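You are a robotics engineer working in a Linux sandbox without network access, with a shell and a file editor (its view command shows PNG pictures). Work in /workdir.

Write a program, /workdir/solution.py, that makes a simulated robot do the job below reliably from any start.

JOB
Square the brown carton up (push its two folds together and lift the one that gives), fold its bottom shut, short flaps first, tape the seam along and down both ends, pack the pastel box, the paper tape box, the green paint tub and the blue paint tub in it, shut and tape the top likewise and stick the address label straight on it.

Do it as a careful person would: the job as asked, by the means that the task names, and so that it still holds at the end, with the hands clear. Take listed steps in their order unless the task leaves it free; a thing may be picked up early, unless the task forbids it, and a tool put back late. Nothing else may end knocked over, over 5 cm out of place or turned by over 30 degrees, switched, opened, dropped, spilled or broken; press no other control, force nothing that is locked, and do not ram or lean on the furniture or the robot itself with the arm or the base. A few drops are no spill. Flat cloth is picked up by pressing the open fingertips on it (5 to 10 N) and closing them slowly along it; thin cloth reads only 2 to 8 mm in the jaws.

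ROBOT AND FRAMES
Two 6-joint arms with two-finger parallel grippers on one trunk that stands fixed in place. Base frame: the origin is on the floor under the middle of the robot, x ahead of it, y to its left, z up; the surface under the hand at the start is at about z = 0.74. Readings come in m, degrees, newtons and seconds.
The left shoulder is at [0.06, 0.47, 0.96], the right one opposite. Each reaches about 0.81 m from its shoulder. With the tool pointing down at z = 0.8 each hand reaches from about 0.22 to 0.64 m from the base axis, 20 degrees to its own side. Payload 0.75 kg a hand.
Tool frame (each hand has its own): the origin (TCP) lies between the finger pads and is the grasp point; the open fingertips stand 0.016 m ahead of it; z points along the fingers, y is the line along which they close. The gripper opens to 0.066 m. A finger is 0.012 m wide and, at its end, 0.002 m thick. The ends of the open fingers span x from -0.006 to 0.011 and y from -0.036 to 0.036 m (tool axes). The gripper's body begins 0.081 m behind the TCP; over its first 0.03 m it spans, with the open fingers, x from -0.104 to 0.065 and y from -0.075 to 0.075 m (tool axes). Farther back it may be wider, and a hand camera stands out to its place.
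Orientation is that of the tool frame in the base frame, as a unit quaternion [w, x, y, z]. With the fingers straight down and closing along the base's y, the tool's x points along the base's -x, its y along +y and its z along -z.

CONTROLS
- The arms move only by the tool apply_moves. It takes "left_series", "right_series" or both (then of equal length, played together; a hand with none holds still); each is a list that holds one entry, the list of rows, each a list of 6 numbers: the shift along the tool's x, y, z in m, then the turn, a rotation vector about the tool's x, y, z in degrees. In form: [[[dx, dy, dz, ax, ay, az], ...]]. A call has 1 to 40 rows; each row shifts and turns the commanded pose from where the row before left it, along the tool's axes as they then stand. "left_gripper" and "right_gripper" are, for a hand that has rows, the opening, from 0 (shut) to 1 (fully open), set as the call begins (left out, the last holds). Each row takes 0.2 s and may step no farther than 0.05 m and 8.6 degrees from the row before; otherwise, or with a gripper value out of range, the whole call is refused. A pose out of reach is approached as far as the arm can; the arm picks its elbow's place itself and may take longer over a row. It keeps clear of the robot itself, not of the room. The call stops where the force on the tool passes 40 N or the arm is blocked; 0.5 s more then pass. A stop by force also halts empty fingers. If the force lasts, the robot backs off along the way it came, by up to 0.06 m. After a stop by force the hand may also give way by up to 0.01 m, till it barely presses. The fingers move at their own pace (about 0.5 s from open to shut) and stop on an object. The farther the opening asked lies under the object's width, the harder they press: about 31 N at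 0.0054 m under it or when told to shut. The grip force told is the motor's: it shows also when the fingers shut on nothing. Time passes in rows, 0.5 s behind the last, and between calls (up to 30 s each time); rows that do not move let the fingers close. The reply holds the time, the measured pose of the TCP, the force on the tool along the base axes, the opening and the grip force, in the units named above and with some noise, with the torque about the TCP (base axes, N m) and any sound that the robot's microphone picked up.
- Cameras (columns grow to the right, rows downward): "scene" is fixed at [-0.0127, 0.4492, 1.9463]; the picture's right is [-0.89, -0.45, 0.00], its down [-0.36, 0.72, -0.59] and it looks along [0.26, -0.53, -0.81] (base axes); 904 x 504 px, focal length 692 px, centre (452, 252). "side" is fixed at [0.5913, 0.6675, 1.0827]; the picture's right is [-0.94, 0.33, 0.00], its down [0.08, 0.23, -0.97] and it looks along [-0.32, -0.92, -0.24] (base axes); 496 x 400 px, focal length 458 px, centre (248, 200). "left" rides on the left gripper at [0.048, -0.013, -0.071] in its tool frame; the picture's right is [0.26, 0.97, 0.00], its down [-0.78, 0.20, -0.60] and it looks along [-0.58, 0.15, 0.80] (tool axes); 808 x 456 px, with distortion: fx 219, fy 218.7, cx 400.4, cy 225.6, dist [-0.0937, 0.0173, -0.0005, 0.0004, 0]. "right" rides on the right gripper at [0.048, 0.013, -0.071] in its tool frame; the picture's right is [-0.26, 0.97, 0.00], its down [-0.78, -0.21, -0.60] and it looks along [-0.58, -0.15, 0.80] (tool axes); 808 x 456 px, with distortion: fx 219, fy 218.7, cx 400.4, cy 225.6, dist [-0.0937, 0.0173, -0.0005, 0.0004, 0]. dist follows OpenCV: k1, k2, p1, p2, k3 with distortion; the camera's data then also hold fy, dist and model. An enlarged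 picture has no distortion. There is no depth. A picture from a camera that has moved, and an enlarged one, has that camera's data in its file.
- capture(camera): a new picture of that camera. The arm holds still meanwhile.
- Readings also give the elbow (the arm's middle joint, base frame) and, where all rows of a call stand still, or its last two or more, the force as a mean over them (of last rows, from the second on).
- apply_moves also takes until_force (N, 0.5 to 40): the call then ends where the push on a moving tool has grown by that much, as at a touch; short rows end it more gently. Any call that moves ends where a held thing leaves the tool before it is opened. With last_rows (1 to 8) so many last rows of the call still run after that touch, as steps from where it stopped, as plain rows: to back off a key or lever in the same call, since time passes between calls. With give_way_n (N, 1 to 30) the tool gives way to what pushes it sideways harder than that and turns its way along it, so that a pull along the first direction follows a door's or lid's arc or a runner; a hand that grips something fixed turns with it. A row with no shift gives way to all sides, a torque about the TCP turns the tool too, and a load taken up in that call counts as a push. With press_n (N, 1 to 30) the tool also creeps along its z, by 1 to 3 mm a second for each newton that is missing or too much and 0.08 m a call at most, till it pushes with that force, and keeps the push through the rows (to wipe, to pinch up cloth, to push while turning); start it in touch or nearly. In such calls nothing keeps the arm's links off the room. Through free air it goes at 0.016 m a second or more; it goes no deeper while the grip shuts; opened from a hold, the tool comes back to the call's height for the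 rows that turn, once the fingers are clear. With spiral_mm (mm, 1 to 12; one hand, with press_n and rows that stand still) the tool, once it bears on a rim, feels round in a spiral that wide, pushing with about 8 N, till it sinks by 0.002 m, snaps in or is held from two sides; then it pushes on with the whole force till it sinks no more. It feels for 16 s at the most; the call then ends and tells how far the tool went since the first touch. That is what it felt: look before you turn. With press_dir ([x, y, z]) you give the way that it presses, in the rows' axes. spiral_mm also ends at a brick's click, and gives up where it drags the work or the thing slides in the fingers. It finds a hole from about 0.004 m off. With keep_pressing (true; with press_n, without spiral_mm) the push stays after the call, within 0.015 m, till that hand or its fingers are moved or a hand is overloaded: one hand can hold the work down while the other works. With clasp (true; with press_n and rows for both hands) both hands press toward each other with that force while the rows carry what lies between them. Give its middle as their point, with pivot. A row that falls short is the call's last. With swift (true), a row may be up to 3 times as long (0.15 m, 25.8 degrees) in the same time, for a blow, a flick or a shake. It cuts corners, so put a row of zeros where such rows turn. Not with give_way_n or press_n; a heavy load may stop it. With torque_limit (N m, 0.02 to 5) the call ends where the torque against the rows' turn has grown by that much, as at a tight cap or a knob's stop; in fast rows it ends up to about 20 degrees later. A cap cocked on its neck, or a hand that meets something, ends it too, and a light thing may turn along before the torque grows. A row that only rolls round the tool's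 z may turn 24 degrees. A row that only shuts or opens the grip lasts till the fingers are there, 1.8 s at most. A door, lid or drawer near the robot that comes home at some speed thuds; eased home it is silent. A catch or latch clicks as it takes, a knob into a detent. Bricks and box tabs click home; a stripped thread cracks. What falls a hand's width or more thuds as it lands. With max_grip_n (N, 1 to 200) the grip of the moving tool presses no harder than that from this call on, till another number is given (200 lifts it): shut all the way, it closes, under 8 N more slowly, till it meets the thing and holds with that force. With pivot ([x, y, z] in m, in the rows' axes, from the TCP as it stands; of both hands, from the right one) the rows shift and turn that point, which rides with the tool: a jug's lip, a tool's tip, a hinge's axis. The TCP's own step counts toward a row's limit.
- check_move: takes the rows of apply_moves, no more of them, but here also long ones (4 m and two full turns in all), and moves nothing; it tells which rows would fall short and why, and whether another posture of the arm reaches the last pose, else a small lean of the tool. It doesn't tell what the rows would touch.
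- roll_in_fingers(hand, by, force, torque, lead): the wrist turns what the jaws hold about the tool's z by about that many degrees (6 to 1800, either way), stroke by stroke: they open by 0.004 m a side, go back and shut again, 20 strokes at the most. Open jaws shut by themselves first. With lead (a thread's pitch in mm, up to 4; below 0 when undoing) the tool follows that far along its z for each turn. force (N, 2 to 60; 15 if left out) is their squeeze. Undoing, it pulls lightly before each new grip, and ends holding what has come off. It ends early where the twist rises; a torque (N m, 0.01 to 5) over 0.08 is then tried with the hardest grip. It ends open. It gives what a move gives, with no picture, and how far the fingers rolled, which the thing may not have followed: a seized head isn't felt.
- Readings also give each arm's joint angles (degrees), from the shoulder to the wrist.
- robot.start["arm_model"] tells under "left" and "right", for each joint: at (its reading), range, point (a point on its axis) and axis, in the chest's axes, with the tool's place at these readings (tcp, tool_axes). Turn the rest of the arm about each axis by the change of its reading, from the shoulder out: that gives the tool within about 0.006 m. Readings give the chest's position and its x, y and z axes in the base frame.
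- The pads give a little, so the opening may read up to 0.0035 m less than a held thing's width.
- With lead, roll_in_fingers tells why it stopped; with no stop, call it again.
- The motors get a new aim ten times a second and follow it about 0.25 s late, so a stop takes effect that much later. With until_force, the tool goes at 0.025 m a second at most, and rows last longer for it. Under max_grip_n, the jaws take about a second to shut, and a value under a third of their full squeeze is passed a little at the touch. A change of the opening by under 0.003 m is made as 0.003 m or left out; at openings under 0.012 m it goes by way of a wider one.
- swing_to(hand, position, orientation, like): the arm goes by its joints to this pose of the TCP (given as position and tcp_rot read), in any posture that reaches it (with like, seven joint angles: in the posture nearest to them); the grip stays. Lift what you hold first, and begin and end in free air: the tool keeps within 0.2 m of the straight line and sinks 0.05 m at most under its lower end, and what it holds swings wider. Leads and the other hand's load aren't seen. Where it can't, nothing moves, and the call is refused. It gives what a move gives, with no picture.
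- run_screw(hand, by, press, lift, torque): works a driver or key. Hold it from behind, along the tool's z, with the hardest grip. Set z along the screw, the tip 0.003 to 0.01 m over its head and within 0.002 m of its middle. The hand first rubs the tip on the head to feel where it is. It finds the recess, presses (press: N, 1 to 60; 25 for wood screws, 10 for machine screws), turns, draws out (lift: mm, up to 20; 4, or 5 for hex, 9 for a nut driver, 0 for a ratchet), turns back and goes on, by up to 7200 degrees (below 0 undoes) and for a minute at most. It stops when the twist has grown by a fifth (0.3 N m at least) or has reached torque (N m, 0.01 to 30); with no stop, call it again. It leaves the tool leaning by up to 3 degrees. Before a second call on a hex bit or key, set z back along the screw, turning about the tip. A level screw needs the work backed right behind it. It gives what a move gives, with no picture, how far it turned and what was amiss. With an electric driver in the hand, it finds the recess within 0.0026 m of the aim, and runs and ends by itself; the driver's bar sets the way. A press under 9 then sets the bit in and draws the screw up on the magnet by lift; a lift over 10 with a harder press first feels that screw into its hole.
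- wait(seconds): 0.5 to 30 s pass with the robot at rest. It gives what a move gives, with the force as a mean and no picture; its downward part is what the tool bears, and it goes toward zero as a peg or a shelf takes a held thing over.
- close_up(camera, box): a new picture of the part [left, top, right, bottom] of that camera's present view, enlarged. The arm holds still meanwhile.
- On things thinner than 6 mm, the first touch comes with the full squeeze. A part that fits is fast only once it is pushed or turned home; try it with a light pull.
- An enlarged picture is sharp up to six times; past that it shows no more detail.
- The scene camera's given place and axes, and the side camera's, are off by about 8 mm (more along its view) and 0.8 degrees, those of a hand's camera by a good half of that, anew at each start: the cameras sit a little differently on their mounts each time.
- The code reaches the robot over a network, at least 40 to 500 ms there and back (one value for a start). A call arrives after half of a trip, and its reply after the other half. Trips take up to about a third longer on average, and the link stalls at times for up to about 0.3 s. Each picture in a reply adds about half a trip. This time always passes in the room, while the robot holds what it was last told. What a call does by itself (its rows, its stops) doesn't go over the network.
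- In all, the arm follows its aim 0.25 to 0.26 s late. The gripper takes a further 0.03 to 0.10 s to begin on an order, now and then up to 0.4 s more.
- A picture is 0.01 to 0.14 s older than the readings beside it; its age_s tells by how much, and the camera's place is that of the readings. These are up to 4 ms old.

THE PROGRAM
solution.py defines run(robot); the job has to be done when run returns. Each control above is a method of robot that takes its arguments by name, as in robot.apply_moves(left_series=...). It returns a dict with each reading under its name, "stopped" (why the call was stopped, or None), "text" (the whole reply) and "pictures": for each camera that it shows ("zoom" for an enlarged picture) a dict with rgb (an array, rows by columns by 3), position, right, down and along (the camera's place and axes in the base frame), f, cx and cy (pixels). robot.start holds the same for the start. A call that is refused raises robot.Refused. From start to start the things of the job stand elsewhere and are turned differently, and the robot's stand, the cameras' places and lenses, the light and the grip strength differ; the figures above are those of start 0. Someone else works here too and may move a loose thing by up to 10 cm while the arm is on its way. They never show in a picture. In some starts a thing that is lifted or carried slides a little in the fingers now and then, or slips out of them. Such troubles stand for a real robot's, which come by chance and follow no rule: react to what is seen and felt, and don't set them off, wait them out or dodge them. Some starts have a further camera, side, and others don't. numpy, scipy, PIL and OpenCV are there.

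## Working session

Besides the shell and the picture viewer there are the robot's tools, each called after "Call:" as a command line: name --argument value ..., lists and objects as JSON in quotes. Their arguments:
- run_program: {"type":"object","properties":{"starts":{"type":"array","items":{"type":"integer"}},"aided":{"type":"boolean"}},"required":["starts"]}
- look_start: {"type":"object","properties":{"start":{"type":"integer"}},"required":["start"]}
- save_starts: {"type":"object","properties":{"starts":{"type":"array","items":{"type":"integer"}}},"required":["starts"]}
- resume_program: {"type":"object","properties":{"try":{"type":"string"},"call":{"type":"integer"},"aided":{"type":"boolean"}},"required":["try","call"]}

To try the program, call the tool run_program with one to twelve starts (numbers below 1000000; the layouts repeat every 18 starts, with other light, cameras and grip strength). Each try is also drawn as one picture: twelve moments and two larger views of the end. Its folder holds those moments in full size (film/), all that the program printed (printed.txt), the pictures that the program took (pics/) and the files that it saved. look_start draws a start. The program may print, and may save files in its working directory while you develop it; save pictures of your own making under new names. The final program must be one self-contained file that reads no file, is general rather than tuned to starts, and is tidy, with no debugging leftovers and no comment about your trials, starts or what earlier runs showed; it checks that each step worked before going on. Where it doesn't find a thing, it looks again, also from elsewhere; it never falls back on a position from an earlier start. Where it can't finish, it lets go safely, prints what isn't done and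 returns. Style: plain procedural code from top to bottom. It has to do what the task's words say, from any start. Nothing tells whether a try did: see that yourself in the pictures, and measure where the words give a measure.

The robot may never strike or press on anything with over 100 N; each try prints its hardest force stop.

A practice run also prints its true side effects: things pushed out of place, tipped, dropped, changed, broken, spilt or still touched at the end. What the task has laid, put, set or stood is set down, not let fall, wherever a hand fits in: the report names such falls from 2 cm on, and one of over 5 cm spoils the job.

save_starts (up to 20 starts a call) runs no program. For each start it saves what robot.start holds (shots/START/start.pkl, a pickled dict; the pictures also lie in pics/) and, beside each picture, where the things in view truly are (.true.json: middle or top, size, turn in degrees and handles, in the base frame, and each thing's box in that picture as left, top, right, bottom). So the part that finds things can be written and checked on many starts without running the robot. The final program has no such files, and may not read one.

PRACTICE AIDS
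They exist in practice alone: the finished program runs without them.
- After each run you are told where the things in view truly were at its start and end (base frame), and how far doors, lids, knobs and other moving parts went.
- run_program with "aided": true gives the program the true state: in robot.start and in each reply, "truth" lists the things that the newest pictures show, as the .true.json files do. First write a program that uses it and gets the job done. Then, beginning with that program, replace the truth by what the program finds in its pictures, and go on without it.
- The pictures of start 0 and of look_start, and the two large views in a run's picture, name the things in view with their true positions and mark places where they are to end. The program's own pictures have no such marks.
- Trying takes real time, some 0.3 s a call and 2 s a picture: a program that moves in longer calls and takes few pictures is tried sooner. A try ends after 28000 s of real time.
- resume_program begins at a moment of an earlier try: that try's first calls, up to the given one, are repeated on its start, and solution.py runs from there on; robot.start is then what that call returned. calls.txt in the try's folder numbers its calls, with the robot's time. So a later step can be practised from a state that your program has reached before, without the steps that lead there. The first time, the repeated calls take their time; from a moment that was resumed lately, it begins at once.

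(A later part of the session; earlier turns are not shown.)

```bash
cd /workdir && cat src/c_goods.py src/d_square.py
```

```text
# ----------------------------------------------------------- getting ready

SIDE = {'left': 1, 'right': -1}
BITE, SLACK = 0.013, 0.015
BODY = np.array([V(x, y, z) for x, z in ((0.045, -0.05), (0.068, -0.055), (-0.104, -0.095)) for y in (-0.03, 0, 0.03)])
# Length, width and height of the goods, and where they wait on the robot's stand.
GOODS = {
    'pastel box': (0.09, 0.052, 0.02, (0.02, 0.04)),
    'paper tape box': (0.085, 0.048, 0.03, (0.1, 0.04)),
    'green paint tub': (0.044, 0.044, 0.041, (0.02, -0.07)),
    'blue paint tub': (0.044, 0.044, 0.041, (0.1, -0.07)),
}
# Poses (x, y, z, yaw, pitch, roll) that see the flat carton from all round, with every joint moving.
VIEWS = {
    'right': [(0.42, -0.25, 0.95, 140, 20, -30), (0.26, -0.46, 0.96, 60, 45, 15), (0.27, -0.47, 0.98, 55, 45, 165),
              (0.2, -0.24, 0.96, 10, 45, 45), (0.26, -0.03, 0.95, -40, 45, -30), (0.21, -0.07, 0.96, -40, 45, 150)],
    'left': [(0.45, 0.12, 0.96, -105, 55, 0), (0.23, 0.18, 1.02, -75, 60, -30), (0.24, -0.03, 0.95, -50, 45, 135),
             (0.21, -0.1, 0.95, -25, 50, 0), (0.29, 0.1, 0.97, -75, 60, -135), (0.43, 0.17, 0.97, -100, 65, 180)],
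}


def base_of(name):
    return STAND if S['seen', name][0] < STAND_EDGE else TABLE


def carry_height():
    return 0.98 if ('seen', 'carton') in S else 0.935


def stretch(h, p, R):
    return np.linalg.norm(p - 0.2 * R[:, 2] - shoulder(h))


def reach_pitch(h, point):
    """How far the fingers must rise from straight down to reach a point."""
    return np.clip(250 * (np.linalg.norm((point - shoulder(h))[:2]) - 0.52), 0, 40)


def elbow_out(h, p, R):
    q = ik(h, p, R)
    return q is not None and q[1] < -25 and SIDE[h] * (chain(h, q)[0] - shoulder(h))[1] > 0.075


def drawn_in(h, p, R):
    """The pose, moved level toward the shoulder as far as the arm needs, or away from it where the elbow would stick out behind."""
    inward = -axes(heading(p - 0.2 * R[:, 2] - shoulder(h)))[0]
    while stretch(h, p, R) > 0.59:
        p = p + 0.005 * inward
    while stretch(h, p, R) < 0.4 and elbow_out(h, p, R):
        p = p - 0.005 * inward
    return p, R


def rise(h, z, **options):
    p, R = goal(h)
    if p[2] < z - 0.005:
        go(h, drawn_in(h, V(*p[:2], z), R), **options)


def rest(*hands):
    for h in hands:
        home = V(0.3, 0.36 * SIDE[h], 1.05)
        if np.linalg.norm(goal(h)[0] - home) > 0.005:
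            rise(h, 1.0)
            swing(h, (home, aim(-20 * SIDE[h])), grip=OPEN)


def look_at(h, point, distance, yaw, pitch, roll=0):
    R = aim(yaw, pitch, roll)
    swing(h, drawn_in(h, point - distance * R[:, 2], R))
    return picture(h)


def get_ready():
    """Calibrate arms and cameras on the flat carton."""
    for attempt in range(3):
        rest(*HANDS)
        pics = [picture('scene')]
        for h, views in VIEWS.items():
            for view in views:
                swing(h, (V(*view[:3]), aim(*view[3:])))
                pics.append(picture(h))
            rest(h)
        S['seen', 'flat carton'], share = calibrate(pics)
        wait(0.5)
        relax(*HANDS)
        if share > 0.6:
            return
    raise Failed('the flat carton was not made out')


def survey(names, attempt=0):
    """Find the rough places of things on the table or the stand."""
    rest('right')
    rise('left', 1.0)
    pics = [picture('scene')]
    areas = [(TABLE, (STAND_EDGE, -0.35), (0.68, 0.3))] + [(STAND, (-0.12, -0.3), (STAND_EDGE, 0.25))] * (attempt > 0)
    for x, y in [(0.44, 0.1), (0.28, 0.0)] + [(0.33, -0.13), (0.1, 0.0)] * (attempt > 0):
        pics.append(look_at('left', V(x, y, TABLE), 0.28, -20 - 25 * (attempt % 3), 15 * (x > 0.4) + 10 * (attempt % 2)))
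    for name in names:
        S['seen', name] = max((match(pics, name, *area, TOPS[name][3], 0.003) for area in areas), key=lambda found: found[0])[1]


# --------------------------------------------------------------- the goods

def clearance(points, name):
    """How near some points come to the stand, the label, its feeder, the carton and the other goods."""
    label = S['seen', 'address label']
    blocks = [(V(0, 0, 0), 2 * STAND_EDGE, 1.0, STAND - TABLE), (label, 0.06, 0.09, 0.08), (label + 0.038 * axes(label[2])[1], 0.12, 0.118, 0.08)]
    blocks += [(S['seen', other], *GOODS[other][:2], GOODS[other][2] + base_of(other) - TABLE) for other in GOODS if other != name]
    if ('seen', 'carton') in S:
        blocks += [(S['seen', 'carton'], 0.21, 0.15, 0.175), (S['seen', 'carton'], 0.2, 0.25, 0.15)]
    else:
        blocks += [(S['seen', 'flat carton'] + 0.07 * axes(S['seen', 'flat carton'][2])[0], 0.34, 0.24, 0.006)]
    gaps = []
    for at, length, width, height in blocks:
        x, y, z = ((points - V(*at[:2], TABLE)) @ rot(Z, at[2])).T
        gaps.append(np.maximum(np.hypot(x, y) - width / 2 if length == width else oblong(x, y, length, width), z - height).min())
    return min(gaps)


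def hand_room(h, p, R, gap, name):
    """The room round the hand in a pose, or None out of reach. The controller keeps the pose that it reads off the stand."""
    q = ik(h, p, R)
    if q is None or abs(q[5]) > 155 or q[4] < 8 or stretch(h, p + 0.05 * Z, R) > 0.594:
        return None
    hand = np.vstack([finger(-1, gap), finger(1, gap), BODY])
    p1, R1 = fk(h, q - S['offset', h])
    x, _, z = (hand @ R1.T + p1).T
    return min(clearance(hand @ R.T + p, name), np.maximum(x - STAND_EDGE, z - STAND).min() - 0.004)


def parking(h, name, pitch):
    """A pose in reach that sets a thing, taken at this pitch, down in its place on the stand."""
    _, width, height, slot = GOODS[name]
    for turn in (0,) if 'box' in name else (0, 45, -45, 90, -90, 135, -135):
        pose = put(V(*slot, STAND + height - BITE), aim(turn - 90 * SIDE[h], pitch))
        if hand_room(h, *pose, width, name) is not None:
            return pose
    return None


def plan_grip(name, at):
    """The room that the hand has when a thing at this place is best taken, and which hand that is, its pitch and its axes."""
    _, width, height, _ = GOODS[name]
    tip = V(*at[:2], (STAND if at[0] < STAND_EDGE else TABLE) + height - BITE)
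    best = np.inf, (-1, None, 0, None)
    for h in HANDS:
        out = heading(tip - shoulder(h))
        ways = (at[2], at[2] + 180) if 'box' in name else out + np.arange(-90, 91, 15)
        pitches = [pitch for pitch in range(-25, 36, 5) if parking(h, name, pitch)]
        for tilt, pitch, way in product((0, -6, 6), pitches, ways):
            cost = abs(pitch) + 0.1 * abs(wrap(way - out)) + 2 * abs(tilt)
            p, R = put(tip, rot(axes(way)[0], tilt) @ aim(way, pitch))
            room = hand_room(h, p, R, width + SLACK, name) if cost < best[0] else None
            if room is not None:
                best = min(best, (cost + 5000 * max(0.008 - room, 0), (room, h, pitch, R)), key=lambda plan: plan[0])
    return best[1]


def slide(h, start, end, force, grip, part=TIP):
    """Press on a thing at one (point, axes) and draw it over the table to another."""
    swing(h, drawn_in(h, *put(V(*start[0][:2], carry_height()), start[1])), grip=grip)
    go(h, put(start[0] + 0.012 * Z, start[1], part))
    settle(h)
    go(h, put(*start, part), step=0.005)
    S['push', h] = -force * Z
    go(h)
    go(h, put(*end, part), step=0.008, turn=2)
    S['push', h] = 0 * Z
    shift(h, 0.04 * Z, step=0.01)
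    rise(h, carry_height())


def pull_clear(h, name):
    """Draw a box that is hemmed in to where the hand has more room."""
    (length, width, height, _), at = GOODS[name], S['seen', name]
    rim = solid(V(-length, -width, 0) / 2, length * X, width * Y, 0.004 * Z)[0] @ rot(Z, at[2]).T + V(*at[:2], TABLE)
    top = V(*at[:2], TABLE + height)
    steps = [size * axes(way)[0] for size in (0.025, 0.045) for way in range(0, 360, 30)]
    step = max(steps, key=lambda d: min(plan_grip(name, at + d)[0], clearance(rim + d, name), 0.015))
    R = aim(0, -15) if top[0] < 0.27 else aim(heading(top - shoulder(h)), reach_pitch(h, top + step))
    slide(h, (top, R), (top + step, R), 5, 0)
    S['seen', name] = at + step


def find(h, name, base, attempt):
    """Look at a thing from close by, following it till it lies before the fingers."""
    for _ in range(3):
        top = V(*S['seen', name][:2], base + TOPS[name][2])
        pitch = reach_pitch(h, top) + 15 * (attempt % 2)
        if not spot([look_at(h, top, 0.15, heading(top - shoulder(h)) + 30 * (attempt % 3) * SIDE[h], pitch)], name, base):
            return False
        if np.linalg.norm(S['seen', name][:2] - top[:2]) < 0.06:
            return True
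    return False


def holds(h, width):
    return abs(S['gap', h] - width + 0.001) < 0.004


def grasp(h, name, R, attempt):
    """Check a thing's place from just above it, take it and lift it. False if it has moved or did not come along.

    Glare may spoil this one view each time, so later attempts make do with the look that went just before."""
    _, width, height, _ = GOODS[name]
    before, base = S['seen', name], base_of(name)
    above = put(V(*before[:2], base + height + 0.03), R)
    swing(h, drawn_in(h, V(*above[0][:2], carry_height()), above[1]), grip=width + SLACK)
    go(h, above)
    if (spot([picture(h)], name, base, 0.03) or attempt > 2) and np.linalg.norm(S['seen', name][:2] - before[:2]) < 0.015:
        x, y, yaw = S['seen', name]
        p, R = put(V(x, y, base + height - BITE), rot(Z, wrap(yaw - before[2], 180)) @ R)
        go(h, (p + 0.025 * Z, R))
        settle(h)
        go(h, (p, R), step=0.01)
        if lag(h)[2] < 0.007:
            go(h, grip=0, hold=4, max_grip_n=12)
            if holds(h, width):
                go(h, (p + 0.05 * Z, R), step=0.01)
                rise(h, carry_height())
                if holds(h, width):
                    S['taken'] = {h: (p, R)}
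                    return True
        go(h, grip=width + SLACK, hold=1)
    rise(h, carry_height())
    return False


def release(h, gap):
    go(h, grip=gap, hold=2)
    S['taken'] = {}


def park(name):
    """Set one of the goods on the stand, out of the carton's way."""
    _, width, _, slot = GOODS[name]
    for attempt in range(8):
        h = min(HANDS, key=lambda h: np.linalg.norm(S['seen', name][:2] - shoulder(h)[:2]))
        rest(*set(HANDS) - {h})
        if not find(h, name, base_of(name), attempt):
            survey([name], attempt + 1)
            continue
        room, hand, pitch, R = plan_grip(name, S['seen', name])
        if room < 0.004 and 'box' in name and attempt < 4:
            pull_clear(h, name)
            continue
        if hand is None:
            break
        h = hand
        rest(*set(HANDS) - {h})
        if not grasp(h, name, R, attempt):
            continue
        p, R = parking(h, name, pitch)
        swing(h, drawn_in(h, V(*p[:2], carry_height()), R))
        if not holds(h, width):
            release(h, OPEN)
            survey([name], attempt + 1)
            continue
        go(h, (p + 0.015 * Z, R))
        settle(h)
        go(h, (p - 0.001 * Z, R), step=0.005)
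        release(h, OPEN)
        rise(h, carry_height())
        S['seen', name] = V(*slot, 90)
        return
    raise Failed('the %s could not be taken' % name)


def clear_table():
    """Set the goods aside, the tall ones first, but one that is hemmed in only after its neighbours."""
    if not any(find_gun(attempt) for attempt in range(3)):
        raise Failed('the tape gun was not found')
    survey(list(GOODS) + ['address label'])
    waiting = sorted(GOODS, key=lambda name: -GOODS[name][2])
    while waiting:
        name = max(waiting, key=lambda name: min(plan_grip(name, S['seen', name])[0], 0.005))
        park(name)
        waiting.remove(name)
    rest(*HANDS)
# ------------------------------------------------------ squaring the carton

def both(pose, *args):
    return {h: pose(h, *args) for h in HANDS}


def look_round(middle, attempt, hands=HANDS):
    """Pictures of the carton from both sides and from the scene camera."""
    for h in hands:
        rise(h, middle[2] + 0.16)
    views = {h: aim(-(65 + 12 * attempt) * SIDE[h], 38) for h in hands}
    for h, R in views.items():
        swing(h, drawn_in(h, middle - R @ V(-0.05, 0, 0.27 + 0.01 * attempt), R), grip=OPEN)
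    return [picture(name) for name in hands + ('scene',)]


def find_lying(shears):
    """The middle of the wall that the carton lies on, its yaw and how far the carton stands open."""
    for attempt in range(4):
        at = S['seen', 'flat carton']
        pics = look_round(V(*at[:2], TABLE + 0.05) + 0.04 * axes(at[2])[0], attempt)
        flat = spot_flat(pics, at[2] + np.arange(-45, 46, 5))
        starts = [(*(flat if shear < 10 else at), shear) for shear in shears]
        if attempt:
            tube = match(pics, 'carton', TABLE + 0.07, at[:2] - 0.13, at[:2] + 0.13, at[2] + np.arange(70, 111, 10), 0.006)[1]
            starts += [(*at, 2), (*flat, 20), (*tube[:2], tube[2] - 90, 85), (*tube[:2], at[2], 55)]
        fits = [fit(pics, lambda x: lying(*x), start, [0.01, 0.02, 5, 15], 'tan', (25, 15, 8, 4, 3)) for start in starts]
        (x, y, yaw, shear), share = max(fits, key=lambda found: found[1])
        if share > 0.5 - 0.04 * attempt:
            S['seen', 'flat carton'] = V(x, y, yaw)
            return V(x, y, TABLE), yaw, shear
    raise Failed('the carton was not made out')


def turn_flat(start, end):
    """Press on the flat carton with both hands and take its middle from one place (x, y, yaw) to another."""
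    def pose(h, done, up=0.0):
        x, y, yaw = start + (end - start) * done
        point = V(x, y, TABLE + 0.0075 + up) + (0.02 + 0.085 * SIDE[h]) * axes(yaw - (start[2] + end[2]) / 2)[1]
        return put(point, aim(-75 * SIDE[h], 12 + 0.8 * reach_pitch(h, point), -90 * SIDE[h]))

    for h in HANDS:
        swing(h, drawn_in(h, *pose(h, 0, 0.12)), grip=0)
    move(both(pose, 0, 0.012))
    settle(*HANDS)
    move(both(pose, 0), step=0.005)
    S['push', 'left'] = S['push', 'right'] = -8 * Z
    move(both(pose, 0))
    move({h: [pose(h, done) for done in np.linspace(0, 1, 6)] for h in HANDS}, step=0.008)
    S['push', 'left'] = S['push', 'right'] = 0 * Z
    move(both(pose, 1, 0.04), step=0.01)


def bring_flat():
    """Draw and turn the flat carton to where both arms reach its folds, clear of the label and the gun."""
    label, gun = S['seen', 'address label'], S['seen', 'tape gun']
    y = min(-0.2, label[1] - 0.27) if label[0] < 0.5 else -0.2
    target = V(0.32, max(y, gun[1] + 0.28), -90)
    for attempt in range(9):
        c, yaw, shear = find_lying([2])
        start = V(*(c + 0.07 * axes(yaw)[0])[:2], wrap(yaw + 90) - 90)
        far, turn = np.linalg.norm(target[:2] - start[:2]), target[2] - start[2]
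        if far < 0.02 and abs(turn) < 4 or attempt == 8 or shear > 10:
            return c, yaw
        end = target + 0.02 * X * (abs(turn) > 45)
        if far > 0.035:
            end[2] = start[2] + np.clip(turn, -25, 25)
            rest('left')
            slide('right', (V(*start[:2], TABLE + 0.0075), aim(start[2] - end[2])), (V(*end[:2], TABLE + 0.0075), aim(0)), 8, OPEN)
        else:
            end[2] = start[2] + np.clip(turn + 2 * np.sign(turn), -47, 47)
            turn_flat(start, end)
        S['seen', 'flat carton'] = end - 0.07 * axes(end[2])[0]


def at_fold(h, c, yaw, shear, out=0.0, up=0.0):
    """The edge of the shut fingertips in the crease of a fold. Past square the carton rises on its left."""
    (u, v), tilt = axes(yaw), np.clip(0.7 * (shear - 90), 0, 30)
    if h == 'left':
        (co, si), length, R = cs(180 - tilt), 0.2, aim(yaw, 40 + 1.5 * tilt, -90)
    else:
        (co, si), length, R = cs(shear - tilt), 0.14, aim(yaw + 180, 30 + 0.3 * shear, 90)
    fold = c - 0.01 * v + (0.1 + length * co - SIDE[h] * out) * u + (0.0036 + length * si - 0.0005 * SIDE[h] + up) * Z
    return put(fold, R, TIP + 0.002 * Y * np.sign(R[2, 1]))


def push_folds(c, yaw, shear, attempt):
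    """Push the two folds together and lift the right one, on past square, since the card springs back."""
    u = axes(yaw)[0]
    up = {'left': (0, 0, 0.001, -0.001)[attempt % 4], 'right': (0, 0.0015, 0, -0.0015)[attempt % 4]}
    pose = lambda h, angle, out=0.0, above=0.0: at_fold(h, c, yaw, angle, out, above + up[h])
    arc = lambda angles: {h: [pose(h, angle) for angle in angles] for h in HANDS}
    for h in HANDS:
        swing(h, pose(h, shear, 0.025, 0.08), grip=0)
    move(both(pose, shear, 0.015, 0.008), max_grip_n=200)
    move(both(pose, shear, 0.008), step=0.004)
    settle(*HANDS, within=0.0008)
    move(both(pose, shear, -0.001), step=0.003)
    gives, blocked = True, {h: 0 * Z for h in HANDS}
    if shear < 12:
        for force, shear in ((5, 2), (9, 2), (14, 2), (14, 7), (10, 14), (6, 25), (3, 35), (0, 42)):
            for h in HANDS:
                S['push', h] = (1, 1.1, 0.9)[attempt % 3] * force * SIDE[h] * u
            stopped = move({h: (pose(h, shear)[0] + force / 14 * blocked[h], pose(h, shear)[1]) for h in HANDS}, step=0.004, hold=1)
            apart = (lag('right') - lag('left')) @ u
            gives = not stopped and -0.013 < apart < 0.008
            if not gives:
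                break
            if force == 9:
                blocked = {h: max(lag(h)[2], 0) * Z - SIDE[h] * max(apart / 2, 0) * u for h in HANDS}
    S['push', 'left'] = S['push', 'right'] = 0 * Z
    if gives:
        move(arc(np.r_[np.arange(shear + 5, 90, 8), 95, 103, 111, 119, 126, 133]), step=0.008)
        wait(45)
        move(arc([126, 119, 111, 103, 96, 90, 82]), step=0.008)
    elif shear > 10:
        move(arc(np.linspace(shear, 2, 5)[1:]), step=0.005)
    away = lambda h, out, up: (goal(h)[0] - out * SIDE[h] * u + up * Z, None)
    move({h: [away(h, 0.03, 0.005), away(h, 0.06, 0.08)] for h in HANDS}, step=0.012)


def square_up():
    shear = 2
    for attempt in range(8):
        if shear < 10:
            c, yaw = bring_flat()
        push_folds(c, yaw, shear, attempt)
        c, yaw, shear = S['tube'] = find_lying([80, 2, 20, 50])
        if shear > 70:
            return
    raise Failed('the carton did not stay square')
```

```bash
cd /workdir && cat src/e_carton.py src/f_tape.py
```

```text
# ------------------------------------------------------ the standing carton

ON_FLAPS, ON_BOTTOM = 0.861, 0.7923
LID = 0.0523
LOW = V(0.010, 0, 0.016)
# Where the carton is worked on (x, y, yaw), bottom up and top up.
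WORK = {ON_FLAPS: V(0.31, -0.12, -15), ON_BOTTOM: V(0.342, -0.13, -27)}


def frame():
    """The standing carton's middle, its yaw, and its axes along and across the seam."""
    x, y, yaw = S['seen', 'carton']
    return (V(x, y, S['level']), yaw) + axes(yaw)


def standing(short, x, y, yaw, shear, right, left):
    low = (0 if S['level'] == ON_FLAPS else 90,) * 4
    return posed(carton(shear, low, (right, short, left, short)), V(x, y, S['level']), rot(Z, yaw))


def see_carton(short, long, hands=HANDS):
    """Look at the standing carton, whose upper flaps should be at these angles. Gives the long flaps' true angles."""
    for attempt in range(4):
        pics = look_round(frame()[0], attempt, hands)
        at, guesses = S['seen', 'carton'], [(short, long)]
        if attempt:
            at = match(pics, 'carton', S['level'], at[:2] - 0.13, at[:2] + 0.13, at[2] + np.arange(-30, 31, 10), 0.006)[1]
            guesses += [(0, min(long, 0)), (95, min(long, 0)), (95, 52)]
        fits = [fit(pics, lambda x: standing(a, *x), [*at, 90, b, b], [0.02, 0.02, 10, 5, 12, 12], 'tan', (30, 18, 10, 5, 3))
                for a, b in guesses]
        x, share = max(fits, key=lambda found: found[1])
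        if share > 0.52 - 0.04 * attempt:
            S['seen', 'carton'] = x[:3]
            return x[4:]
    return None


def find_carton(short, long, hands=HANDS):
    found = see_carton(short, long, hands)
    if found is None:
        raise Failed('the carton was not made out')
    return found


def clasp(pose, start, end, lift):
    """Squeeze the carton between the open hands, lift it, turn it and set it down: pose(hand, point, share done, gap)."""
    inward = lambda h, done: pose(h, start, done, 0)[0] - pose(h, start, done, 1)[0]
    for h in HANDS:
        swing(h, pose(h, start + 0.13 * Z, 0, 0.04), grip=OPEN)
    move({h: [pose(h, start, 0, gap) for gap in (0.035, 0.022)] for h in HANDS})
    settle(*HANDS)
    gap = 0.003
    move(both(pose, start, 0, gap), step=0.004)
    for force in (4, 6, 8):
        for h in HANDS:
            S['push', h] = force * inward(h, 0.5)
        move(both(pose, start, 0, gap), hold=1)
        gap -= np.mean([lag(h) @ inward(h, 0) for h in HANDS])
    first, last = V(*start[:2], lift), V(*end[:2], lift)
    S['taken'] = both(goal)
    move(both(pose, first, 0, gap), step=0.006)
    move({h: [pose(h, first + (last - first) * t, t, gap) for t in np.linspace(0, 1, 19)] for h in HANDS}, turn=5.1)
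    move(both(pose, end + 0.025 * Z, 1, gap), step=0.012)
    move(both(pose, end - 0.001 * Z, 1, gap), step=0.004)
    S['push', 'left'], S['push', 'right'], S['taken'] = 0 * Z, 0 * Z, {}
    move({h: [pose(h, end + up * Z, 1, gap) for up, gap in ((0, 0.02), (0.04, 0.045), (0.17, 0.045))] for h in HANDS}, step=0.015)


def stand_up():
    """Turn the lying carton onto its top flaps, by its short walls."""
    def pose(h, point, done, gap):
        R = rot(u, -90 * done) @ aim(yaw + 90 - 90 * SIDE[h], 90, -90 * SIDE[h])
        return put(point - SIDE[h] * (0.1036 + gap) * u, R)

    for attempt in range(3):
        c, yaw, shear = S['tube']
        u, v = axes(yaw)
        last = V(0.315, -0.14, ON_FLAPS + 0.012)
        clasp(pose, c + 0.09 * Z + 0.09 / np.tan(np.radians(shear)) * u - 0.012 * v, last, 0.92)
        S['level'], S['seen', 'carton'], S['long'] = ON_FLAPS, V(*(last - 0.0164 * v)[:2], yaw), 0
        if see_carton(0, 0) is not None:
            return
        S['tube'] = find_lying([80, 50])
    raise Failed('the carton did not stand')


def fold_short():
    """Push the short flaps in, and pinch each to its wall for a while, so that it springs back no farther than level."""
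    c, yaw, u, v = frame()

    def pose(h, inside, up):
        R = aim(yaw + 90 - 90 * SIDE[h], 17, -90 * SIDE[h])
        inner = TIP + OPEN / 2 * Y * np.sign(R[2, 1])
        return put(c - SIDE[h] * (0.1018 - inside) * u + (0.047 + up) * Z, R, inner)

    arc = [(r * cs(angle)[1] - 0.002 * cs(angle)[0], r * cs(angle)[0]) for angle, r in ((-15, 0.055), (0, 0.055), (25, 0.052), (50, 0.046), (75, 0.041))]
    for h in HANDS:
        swing(h, pose(h, -0.03, 0.1), grip=OPEN)
    move(both(pose, *arc[0]))
    settle(*HANDS)
    move({h: [pose(h, *at) for at in arc + [(0.04, 0), (0.0375, -0.021)]] for h in HANDS}, step=0.007)
    S['push', 'left'] = S['push', 'right'] = -4 * Z
    for gap in (0.04, 0.026, 0.018, 0.0125):
        set_jaws(gap, max_grip_n=200)
    wait(20)
    S['push', 'left'] = S['push', 'right'] = 0 * Z
    set_jaws(OPEN)
    move({h: [pose(h, 0.04, 0.03), pose(h, 0.02, 0.11)] for h in HANDS}, step=0.012)


def bring_carton(short, long):
    """Draw the carton by a long flap to where both arms can work on it."""
    target = WORK[S['level']]
    for attempt in range(3):
        if np.linalg.norm((S['seen', 'carton'] - target) / V(0.012, 0.015, 5)) < 1:
            return
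        pinch = lambda x, y, yaw: (V(x, y, S['level'] + 0.09) - 0.072 * axes(yaw)[1], aim(yaw, 0, 180))
        here = S['seen', 'carton']
        p, R = pinch(*here)
        swing('right', (p + 0.07 * Z, R), grip=0.045)
        settle('right')
        go('right', (p, R), step=0.015)
        go('right', grip=0, hold=2)
        go('right', *[pinch(*(here + (target - here) * t)) for t in np.linspace(0, 1, 9)], step=0.01, turn=3)
        go('right', grip=0.04, hold=1)
        shift('right', 0.08 * Z)
        S['seen', 'carton'] = target
        find_carton(short, long)


def fold_long(start):
    """Push both long flaps shut at once and let the creases set. False if they met the short flaps."""
    c, yaw, u, v = frame()

    def pose(h, angle, out=0.0, up=0.0):
        (co, si), r = cs(angle), 0.055 - 0.012 * np.clip(angle / 90, 0, 1)
        point = c + SIDE[h] * (0.0718 - r * si + 0.002 * co + out) * v + (0.0505 + r * co + 0.002 * si + up) * Z
        return put(point, aim(yaw - 90 * SIDE[h], 56), LOW)

    start = 1.25 * start - 18
    for h in HANDS:
        swing(h, pose(h, start, 0.025, 0.1), grip=OPEN)
    move(both(pose, start, 0.025))
    settle(*HANDS)
    move({h: [pose(h, angle) for angle in np.linspace(start, 30, 8)] for h in HANDS}, step=0.008)
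    free = (lag('left') - lag('right')) @ v < 0.015
    if free:
        move({h: [pose(h, angle) for angle in (45, 60, 75, 90)] for h in HANDS}, step=0.008)
        S['push', 'left'] = S['push', 'right'] = -8 * Z
        move(both(pose, 90))
        wait(20)
        S['push', 'left'] = S['push', 'right'] = 0 * Z
    move({h: [pose(h, 90, 0.01, 0.05), pose(h, 90, 0.06, 0.12)] if free else [pose(h, start, 0.025), pose(h, start, 0.025, 0.1)] for h in HANDS}, step=0.012)
    return free


def fold_shut():
    """Fold the upper flaps, the short ones first. The long ones spring half open again."""
    long = S['long']
    for attempt in range(3):
        fold_short()
        find_carton(95, long)
        if S['level'] == ON_FLAPS:
            bring_carton(95, long)
        free = fold_long(long)
        long = find_carton(95, 52 if free else long)
        if long.min() > 35:
            return
        long = long.min()
    raise Failed('the flaps did not fold')


def flip():
    """Turn the carton end over end, by its long walls. The hands are staggered, to clear the stand and the label."""
    def pose(h, point, done, gap):
        way = yaw * (1 - done)
        u, v = axes(way)
        R = rot(v, 25 - 180 * done) @ aim(way - 90 * SIDE[h], 82 + 20 * done, 180)
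        return put(point + SIDE[h] * ((0.0736 + gap) * v - 0.012 * rot(v, -180 * done) @ u), R)

    end = V(0.312, -0.125, ON_BOTTOM)
    for attempt in range(3):
        c, yaw, _, _ = frame()
        clasp(pose, c - 0.017 * Z, end + 0.017 * Z, 0.945)
        S['level'], S['seen', 'carton'] = ON_BOTTOM, V(*end[:2], 0)
        if see_carton(0, 0) is not None:
            return
        S['level'] = ON_FLAPS
        find_carton(95, 90)
    raise Failed('the carton did not turn over')


def splay():
    """Bend the long top flaps outward, to make room for the hand, and draw the carton to its place by them."""
    def pose(h, at, angle, r=0.058, up=0.0):
        co, si = cs(angle)
        point = V(*at[:2], ON_BOTTOM + 0.0505 + r * co + up) + SIDE[h] * (0.0718 + r * si) * axes(at[2])[1]
        return point, aim(at[2] - 90 * SIDE[h], max(angle, 15), -90 * SIDE[h])

    here, target = S['seen', 'carton'], WORK[ON_BOTTOM]
    for h in HANDS:
        swing(h, pose(h, here, 8, 0.058, 0.07), grip=0.05)
    settle(*HANDS)
    move(both(pose, here, 8), step=0.01)
    set_jaws(0, max_grip_n=200)
    move({h: [pose(h, here, angle) for angle in np.linspace(15, 82, 8)] for h in HANDS}, step=0.008)
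    wait(20)
    move({h: [pose(h, here, angle) for angle in (70, 60, 48)] for h in HANDS}, step=0.01)
    move({h: [pose(h, here + (target - here) * t, 48) for t in np.linspace(0, 1, 7)] for h in HANDS}, step=0.01)
    set_jaws(0.03)
    move({h: [pose(h, target, 48, 0.1), pose(h, target, 48, 0.1, 0.07)] for h in HANDS}, step=0.015)
    S['seen', 'carton'] = target
    S['long'] = find_carton(0, -47).min()
# ------------------------------------------------------------------- taping

# In the gun's own axes: its roller, its nose, the middle of its roll, and where the handle is taken.
ROLLER, NOSE, ROLL, HANDLE = V(0.1415, -0.051, 0), V(0.153, -0.015, -0.029), V(0.037, 0.010, 0), V(-0.055, -0.015, -0.002)
HANDLE_WIDTH = 0.0227
# How far from the carton's middle the roller touches an end wall, and for each end: its side, the gun's lean,
# how much the roller sinks as it is pressed in, and how far it is pressed in at most.
END = 0.1156
FAR, NEAR = (1, 110, 0.5, 0.044), (-1, 36, 0.7, 0.03)


def gun_way():
    """The gun's yaw, or the nearest that keeps the wrist's last joint off its limit while the gun is taken."""
    x, y, yaw = S['seen', 'tape gun']
    return max(yaw, heading(V(x, y, 0) + rot(Z, yaw) @ HANDLE - shoulder('right')) + 8 - S['offset', 'right'][5])


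def find_gun(attempt):
    """Look for the gun, from afar unless its place is known, and then from above its handle."""
    if attempt or ('seen', 'tape gun') not in S:
        pics = [picture('scene'), look_at('right', V(0.42, -0.5, TABLE), 0.3, 25 * (attempt % 3), 10)]
        S['seen', 'tape gun'] = match(pics, 'tape gun', TABLE, (0.22, -0.72), (0.62, -0.28), TOPS['tape gun'][3], 0.004)[1]
    for _ in range(3):
        x, y, yaw = S['seen', 'tape gun']
        if not spot([look_at('right', V(x, y, TABLE + 0.05) - 0.03 * axes(yaw)[0], 0.2, gun_way() + 4, 10, 180)], 'tape gun'):
            return False
        if np.linalg.norm(S['seen', 'tape gun'][:2] - (x, y)) < 0.03:
            return True
    return False


def see_hang(reaches):
    """Where the fingers hold the gun and how far it has swung in them, from the outline of its roll. False if it isn't made out."""
    pic, (p, R), (held, swung) = picture('right'), S['at', 'right'], S['hang']

    def model(x):
        G = R @ aim(0, x[3], 180).T
        return posed([drum(ROLL, 0.053, 0.024)], p - G @ x[:3], G)

    x, share = fit([pic], model, [*held, swung], [0.008, 0.003, 0.003, 4], 'tan', reaches)
    seen = share > 0.35 and abs(x[3] - swung) < 10 and abs(x[0] - held[0]) < 0.015
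    if seen:
        S['hang'] = V(x[0], HANDLE[1], x[2]), x[3]
    return seen


def take_gun():
    """Lift the gun with a light grip, so that it swings till its handle rests against the hand, and then hold it fast."""
    rise('right', 1.0)
    for attempt in range(6):
        if not find_gun(attempt // 2):
            continue
        (x, y, yaw), way = S['seen', 'tape gun'], gun_way()
        p, R = V(x, y, TABLE + 0.029) + rot(Z, yaw) @ HANDLE, aim(way, 10, 180)
        swing('right', (p - 0.05 * R[:, 2], R), grip=0.06)
        settle('right')
        go('right', (p, R), step=0.012)
        if way > yaw:
            shift('right', -(0.026 + 0.0017 * (way - yaw)) * axes(yaw)[1], step=0.005)
            shift('right', 0.008 * axes(yaw)[1])
        elif lag('right')[2] < 0.007:
            S.setdefault('gun home', V(x, y, yaw))
            go('right', grip=0, hold=5, max_grip_n=12)
        if holds('right', HANDLE_WIDTH):
            S['load', 'right'], S['hang'] = 0.35, (HANDLE, 50)
            go('right', *gun_arc(S['seen', 'tape gun'])[::-1], (p + 0.2 * Z, R), step=0.012)
            set_jaws(0, ['right'], max_grip_n=200)
            S['hang'] = HANDLE - V(0.005, 0, 0.005), 50
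            if holds('right', HANDLE_WIDTH) and see_hang((40, 30, 18, 10, 5, 3)):
                return
            lay_gun()
        go('right', grip=0.06, hold=2)
        rise('right', 1.0)
    raise Failed('the tape gun could not be taken')


def gun_arc(at):
    """The hand's way down to the table when the gun's nose rests on it."""
    G, arm = rot(Z, at[2]), V(S['hang'][0][0], *HANDLE[1:]) - NOSE
    return [(V(*at[:2], TABLE + 0.029) + G @ (NOSE + rot(Y, angle) @ arm), aim(at[2], 10, 180)) for angle in range(40, -1, -8)]


def lay_gun():
    """Lay the gun back where it was. False if it has been lost on the way."""
    arc = gun_arc(S['gun home'])
    p, R = arc[0]
    swing('right', (p + 0.08 * Z, R))
    held = holds('right', HANDLE_WIDTH)
    if held:
        go('right', (p + 0.01 * Z, R), step=0.015)
        go('right', *arc, step=0.012, max_grip_n=15)
    S['load', 'right'], S['seen', 'tape gun'] = 0.0, S['gun home']
    go('right', grip=0.06, hold=2)
    shift('right', -0.1 * R[:, 2])
    return held


def gun_pose(along, up, lean, aside=0.0):
    """The hand's pose that has the roller so far along the seam and above the lid, the gun leaning so far from level."""
    c, _, u, v = frame()
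    co, si = cs(lean)
    x, y = co * u - si * Z, si * u + co * Z
    G, (held, swung) = np.c_[x, y, np.cross(x, y)], S['hang']
    return c + along * u + aside * v + (LID + up) * Z + G @ (held - ROLLER), G @ aim(0, swung, 180)


def roll(*way):
    """Take the roller through places (along, up, lean), as long as the gun is held; gives the sounds that were heard."""
    before = len(S['heard'])
    if holds('right', HANDLE_WIDTH):
        go('right', *[gun_pose(*at) for at in way], step=0.005, turn=2)
        S['roller'] = way[-1]
    return S['heard'][before:]


def sight(*way):
    """Bring the roller to a place in the air and put it right there, since the gun may have slid in the fingers."""
    roll(*way)
    see_hang((14, 8, 4, 3))
    roll(way[-1])
    settle('right')


def hold_lid(point, R, force):
    """Press the long flaps shut with the left hand."""
    swing('left', drawn_in('left', *put(point + 0.08 * Z, R, LOW)), grip=OPEN)
    settle('left')
    go('left', put(point, R, LOW), step=0.008)
    for share in (0.7, 1, 1.25):
        S['push', 'left'] = -share * force * Z
        go('left', hold=3)
        if share >= 1 and lag('left')[2] < 0.002:
            return


def let_lid():
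    S['push', 'left'] = 0 * Z
    p, R = goal('left')
    go('left', drawn_in('left', p + 0.06 * Z, R), step=0.008)


def tape_wall(end, depths):
    """Roll over a stretch of an end wall, pressing ever farther in, till tape is heard to come off the roll.

    The gun yields in the fingers as it is pressed, and that lowers the roller; so the hand rises to make up for it."""
    side, lean, drop, most = end
    while True:
        sounds = roll(*[(side * (END - S['into']), drop * S['into'] - depth, lean) for depth in depths])
        if sounds[-1:] == ['rip'] or S['into'] > most:
            return sounds[-1:] == ['rip']
        S['into'] += 0.004


def tape_far_end():
    """Start the strip low on the far wall and bring it up over the edge."""
    swing('right', gun_pose(0.13, 0.06, 100, -0.13))
    go('right', gun_pose(0.135, 0.0, 104, -0.06), gun_pose(0.13, -0.045, 110), step=0.012)
    S['roller'], S['into'] = (0.13, -0.045, 110), 0.026
    sight(S['roller'])
    started = [tape_wall(FAR, depths) for depths in ((0.054, 0.044), (0.032, 0.026))]
    S['heard'] = []
    tape_wall(FAR, (0.014, 0.01))
    sight((0.112, 0.006, 110), (0.108, 0.026, 104), (0.094, 0.026, 95))
    S['up'] = 0.012
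    return any(started)


def tape_lid(*places):
    """Roll along the lid through places (along, lean). Where no tape comes off, go back and bear down lower."""
    for (last, was), (along, lean) in zip(places, places[1:]):
        for _ in range(3):
            S['push', 'right'] = -5 * Z
            sounds = roll((last, S['up'], was), (along, S['up'], lean))
            S['up'] = max(S['up'] + min(lag('right')[2], 0) - 0.003 * (not sounds), 0)
            if sounds:
                break
            S['push', 'right'] = 0 * Z
            sight((along, 0.024, lean), (last, 0.024, was))
        if not sounds or 'snap' in S['heard']:
            return False
    return True


def tape_near_end():
    """Bring the strip over the edge and down the near wall, and tip the gun till its blade cuts."""
    roll((-0.112, S['up'], 48))
    S['push', 'right'] = 0 * Z
    sight((-0.122, 0.012, 46), (-0.135, 0.01, 42), (-0.135, -0.014, 36))
    S['into'] = 0.01
    whole = tape_wall(NEAR, (0.02, 0.026)) and 'snap' not in S['heard']
    S['into'] += 0.002
    tape_wall(NEAR, (0.044, 0.052))
    along, up, _ = S['roller']
    for lean in (44, 52, 60):
        if roll((along, up, lean))[-1:] == ['snap']:
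            break
    roll((-0.15, up + 0.005, lean))
    return whole


def lay_tape():
    """Tape up the far end, along the seam and down the near end. True if that made one unbroken strip."""
    c, yaw, u, v = frame()
    top = c + LID * Z
    hold_lid(top - 0.06 * u, aim(yaw, 40), 18)
    whole = tape_far_end() and tape_lid((0.094, 93), (0.067, 87), (0.04, 82))
    if whole:
        let_lid()
        shift('left', 0.1 * v - 0.02 * u)
        hold_lid(top + 0.056 * v, aim(yaw - 90, 50), 14)
        whole = tape_lid((0.04, 82), (0.012, 78), (-0.016, 73), (-0.044, 67), (-0.072, 58), (-0.1, 50)) and tape_near_end()
    S['push', 'right'] = 0 * Z
    along, _, lean = S['roller']
    go('right', gun_pose(along, 0.06, lean), step=0.015)
    let_lid()
    shift('left', 0.08 * v + 0.04 * Z)
    go('right', gun_pose(0, 0.08, 70), gun_pose(0.05, 0.08, 70, -0.12))
    return whole


def tape_seam():
    S.pop('gun home', None)
    taped = False
    for _ in range(4):
        take_gun()
        if not taped:
            find_carton(95, 52, ('left',))
            whole = lay_tape()
        put_back = lay_gun()
        taped = find_carton(95, 90).min() > 70 and whole
        if taped and put_back:
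            return
    raise Failed('the gun could not be put back' if taped else 'the tape did not take')
```

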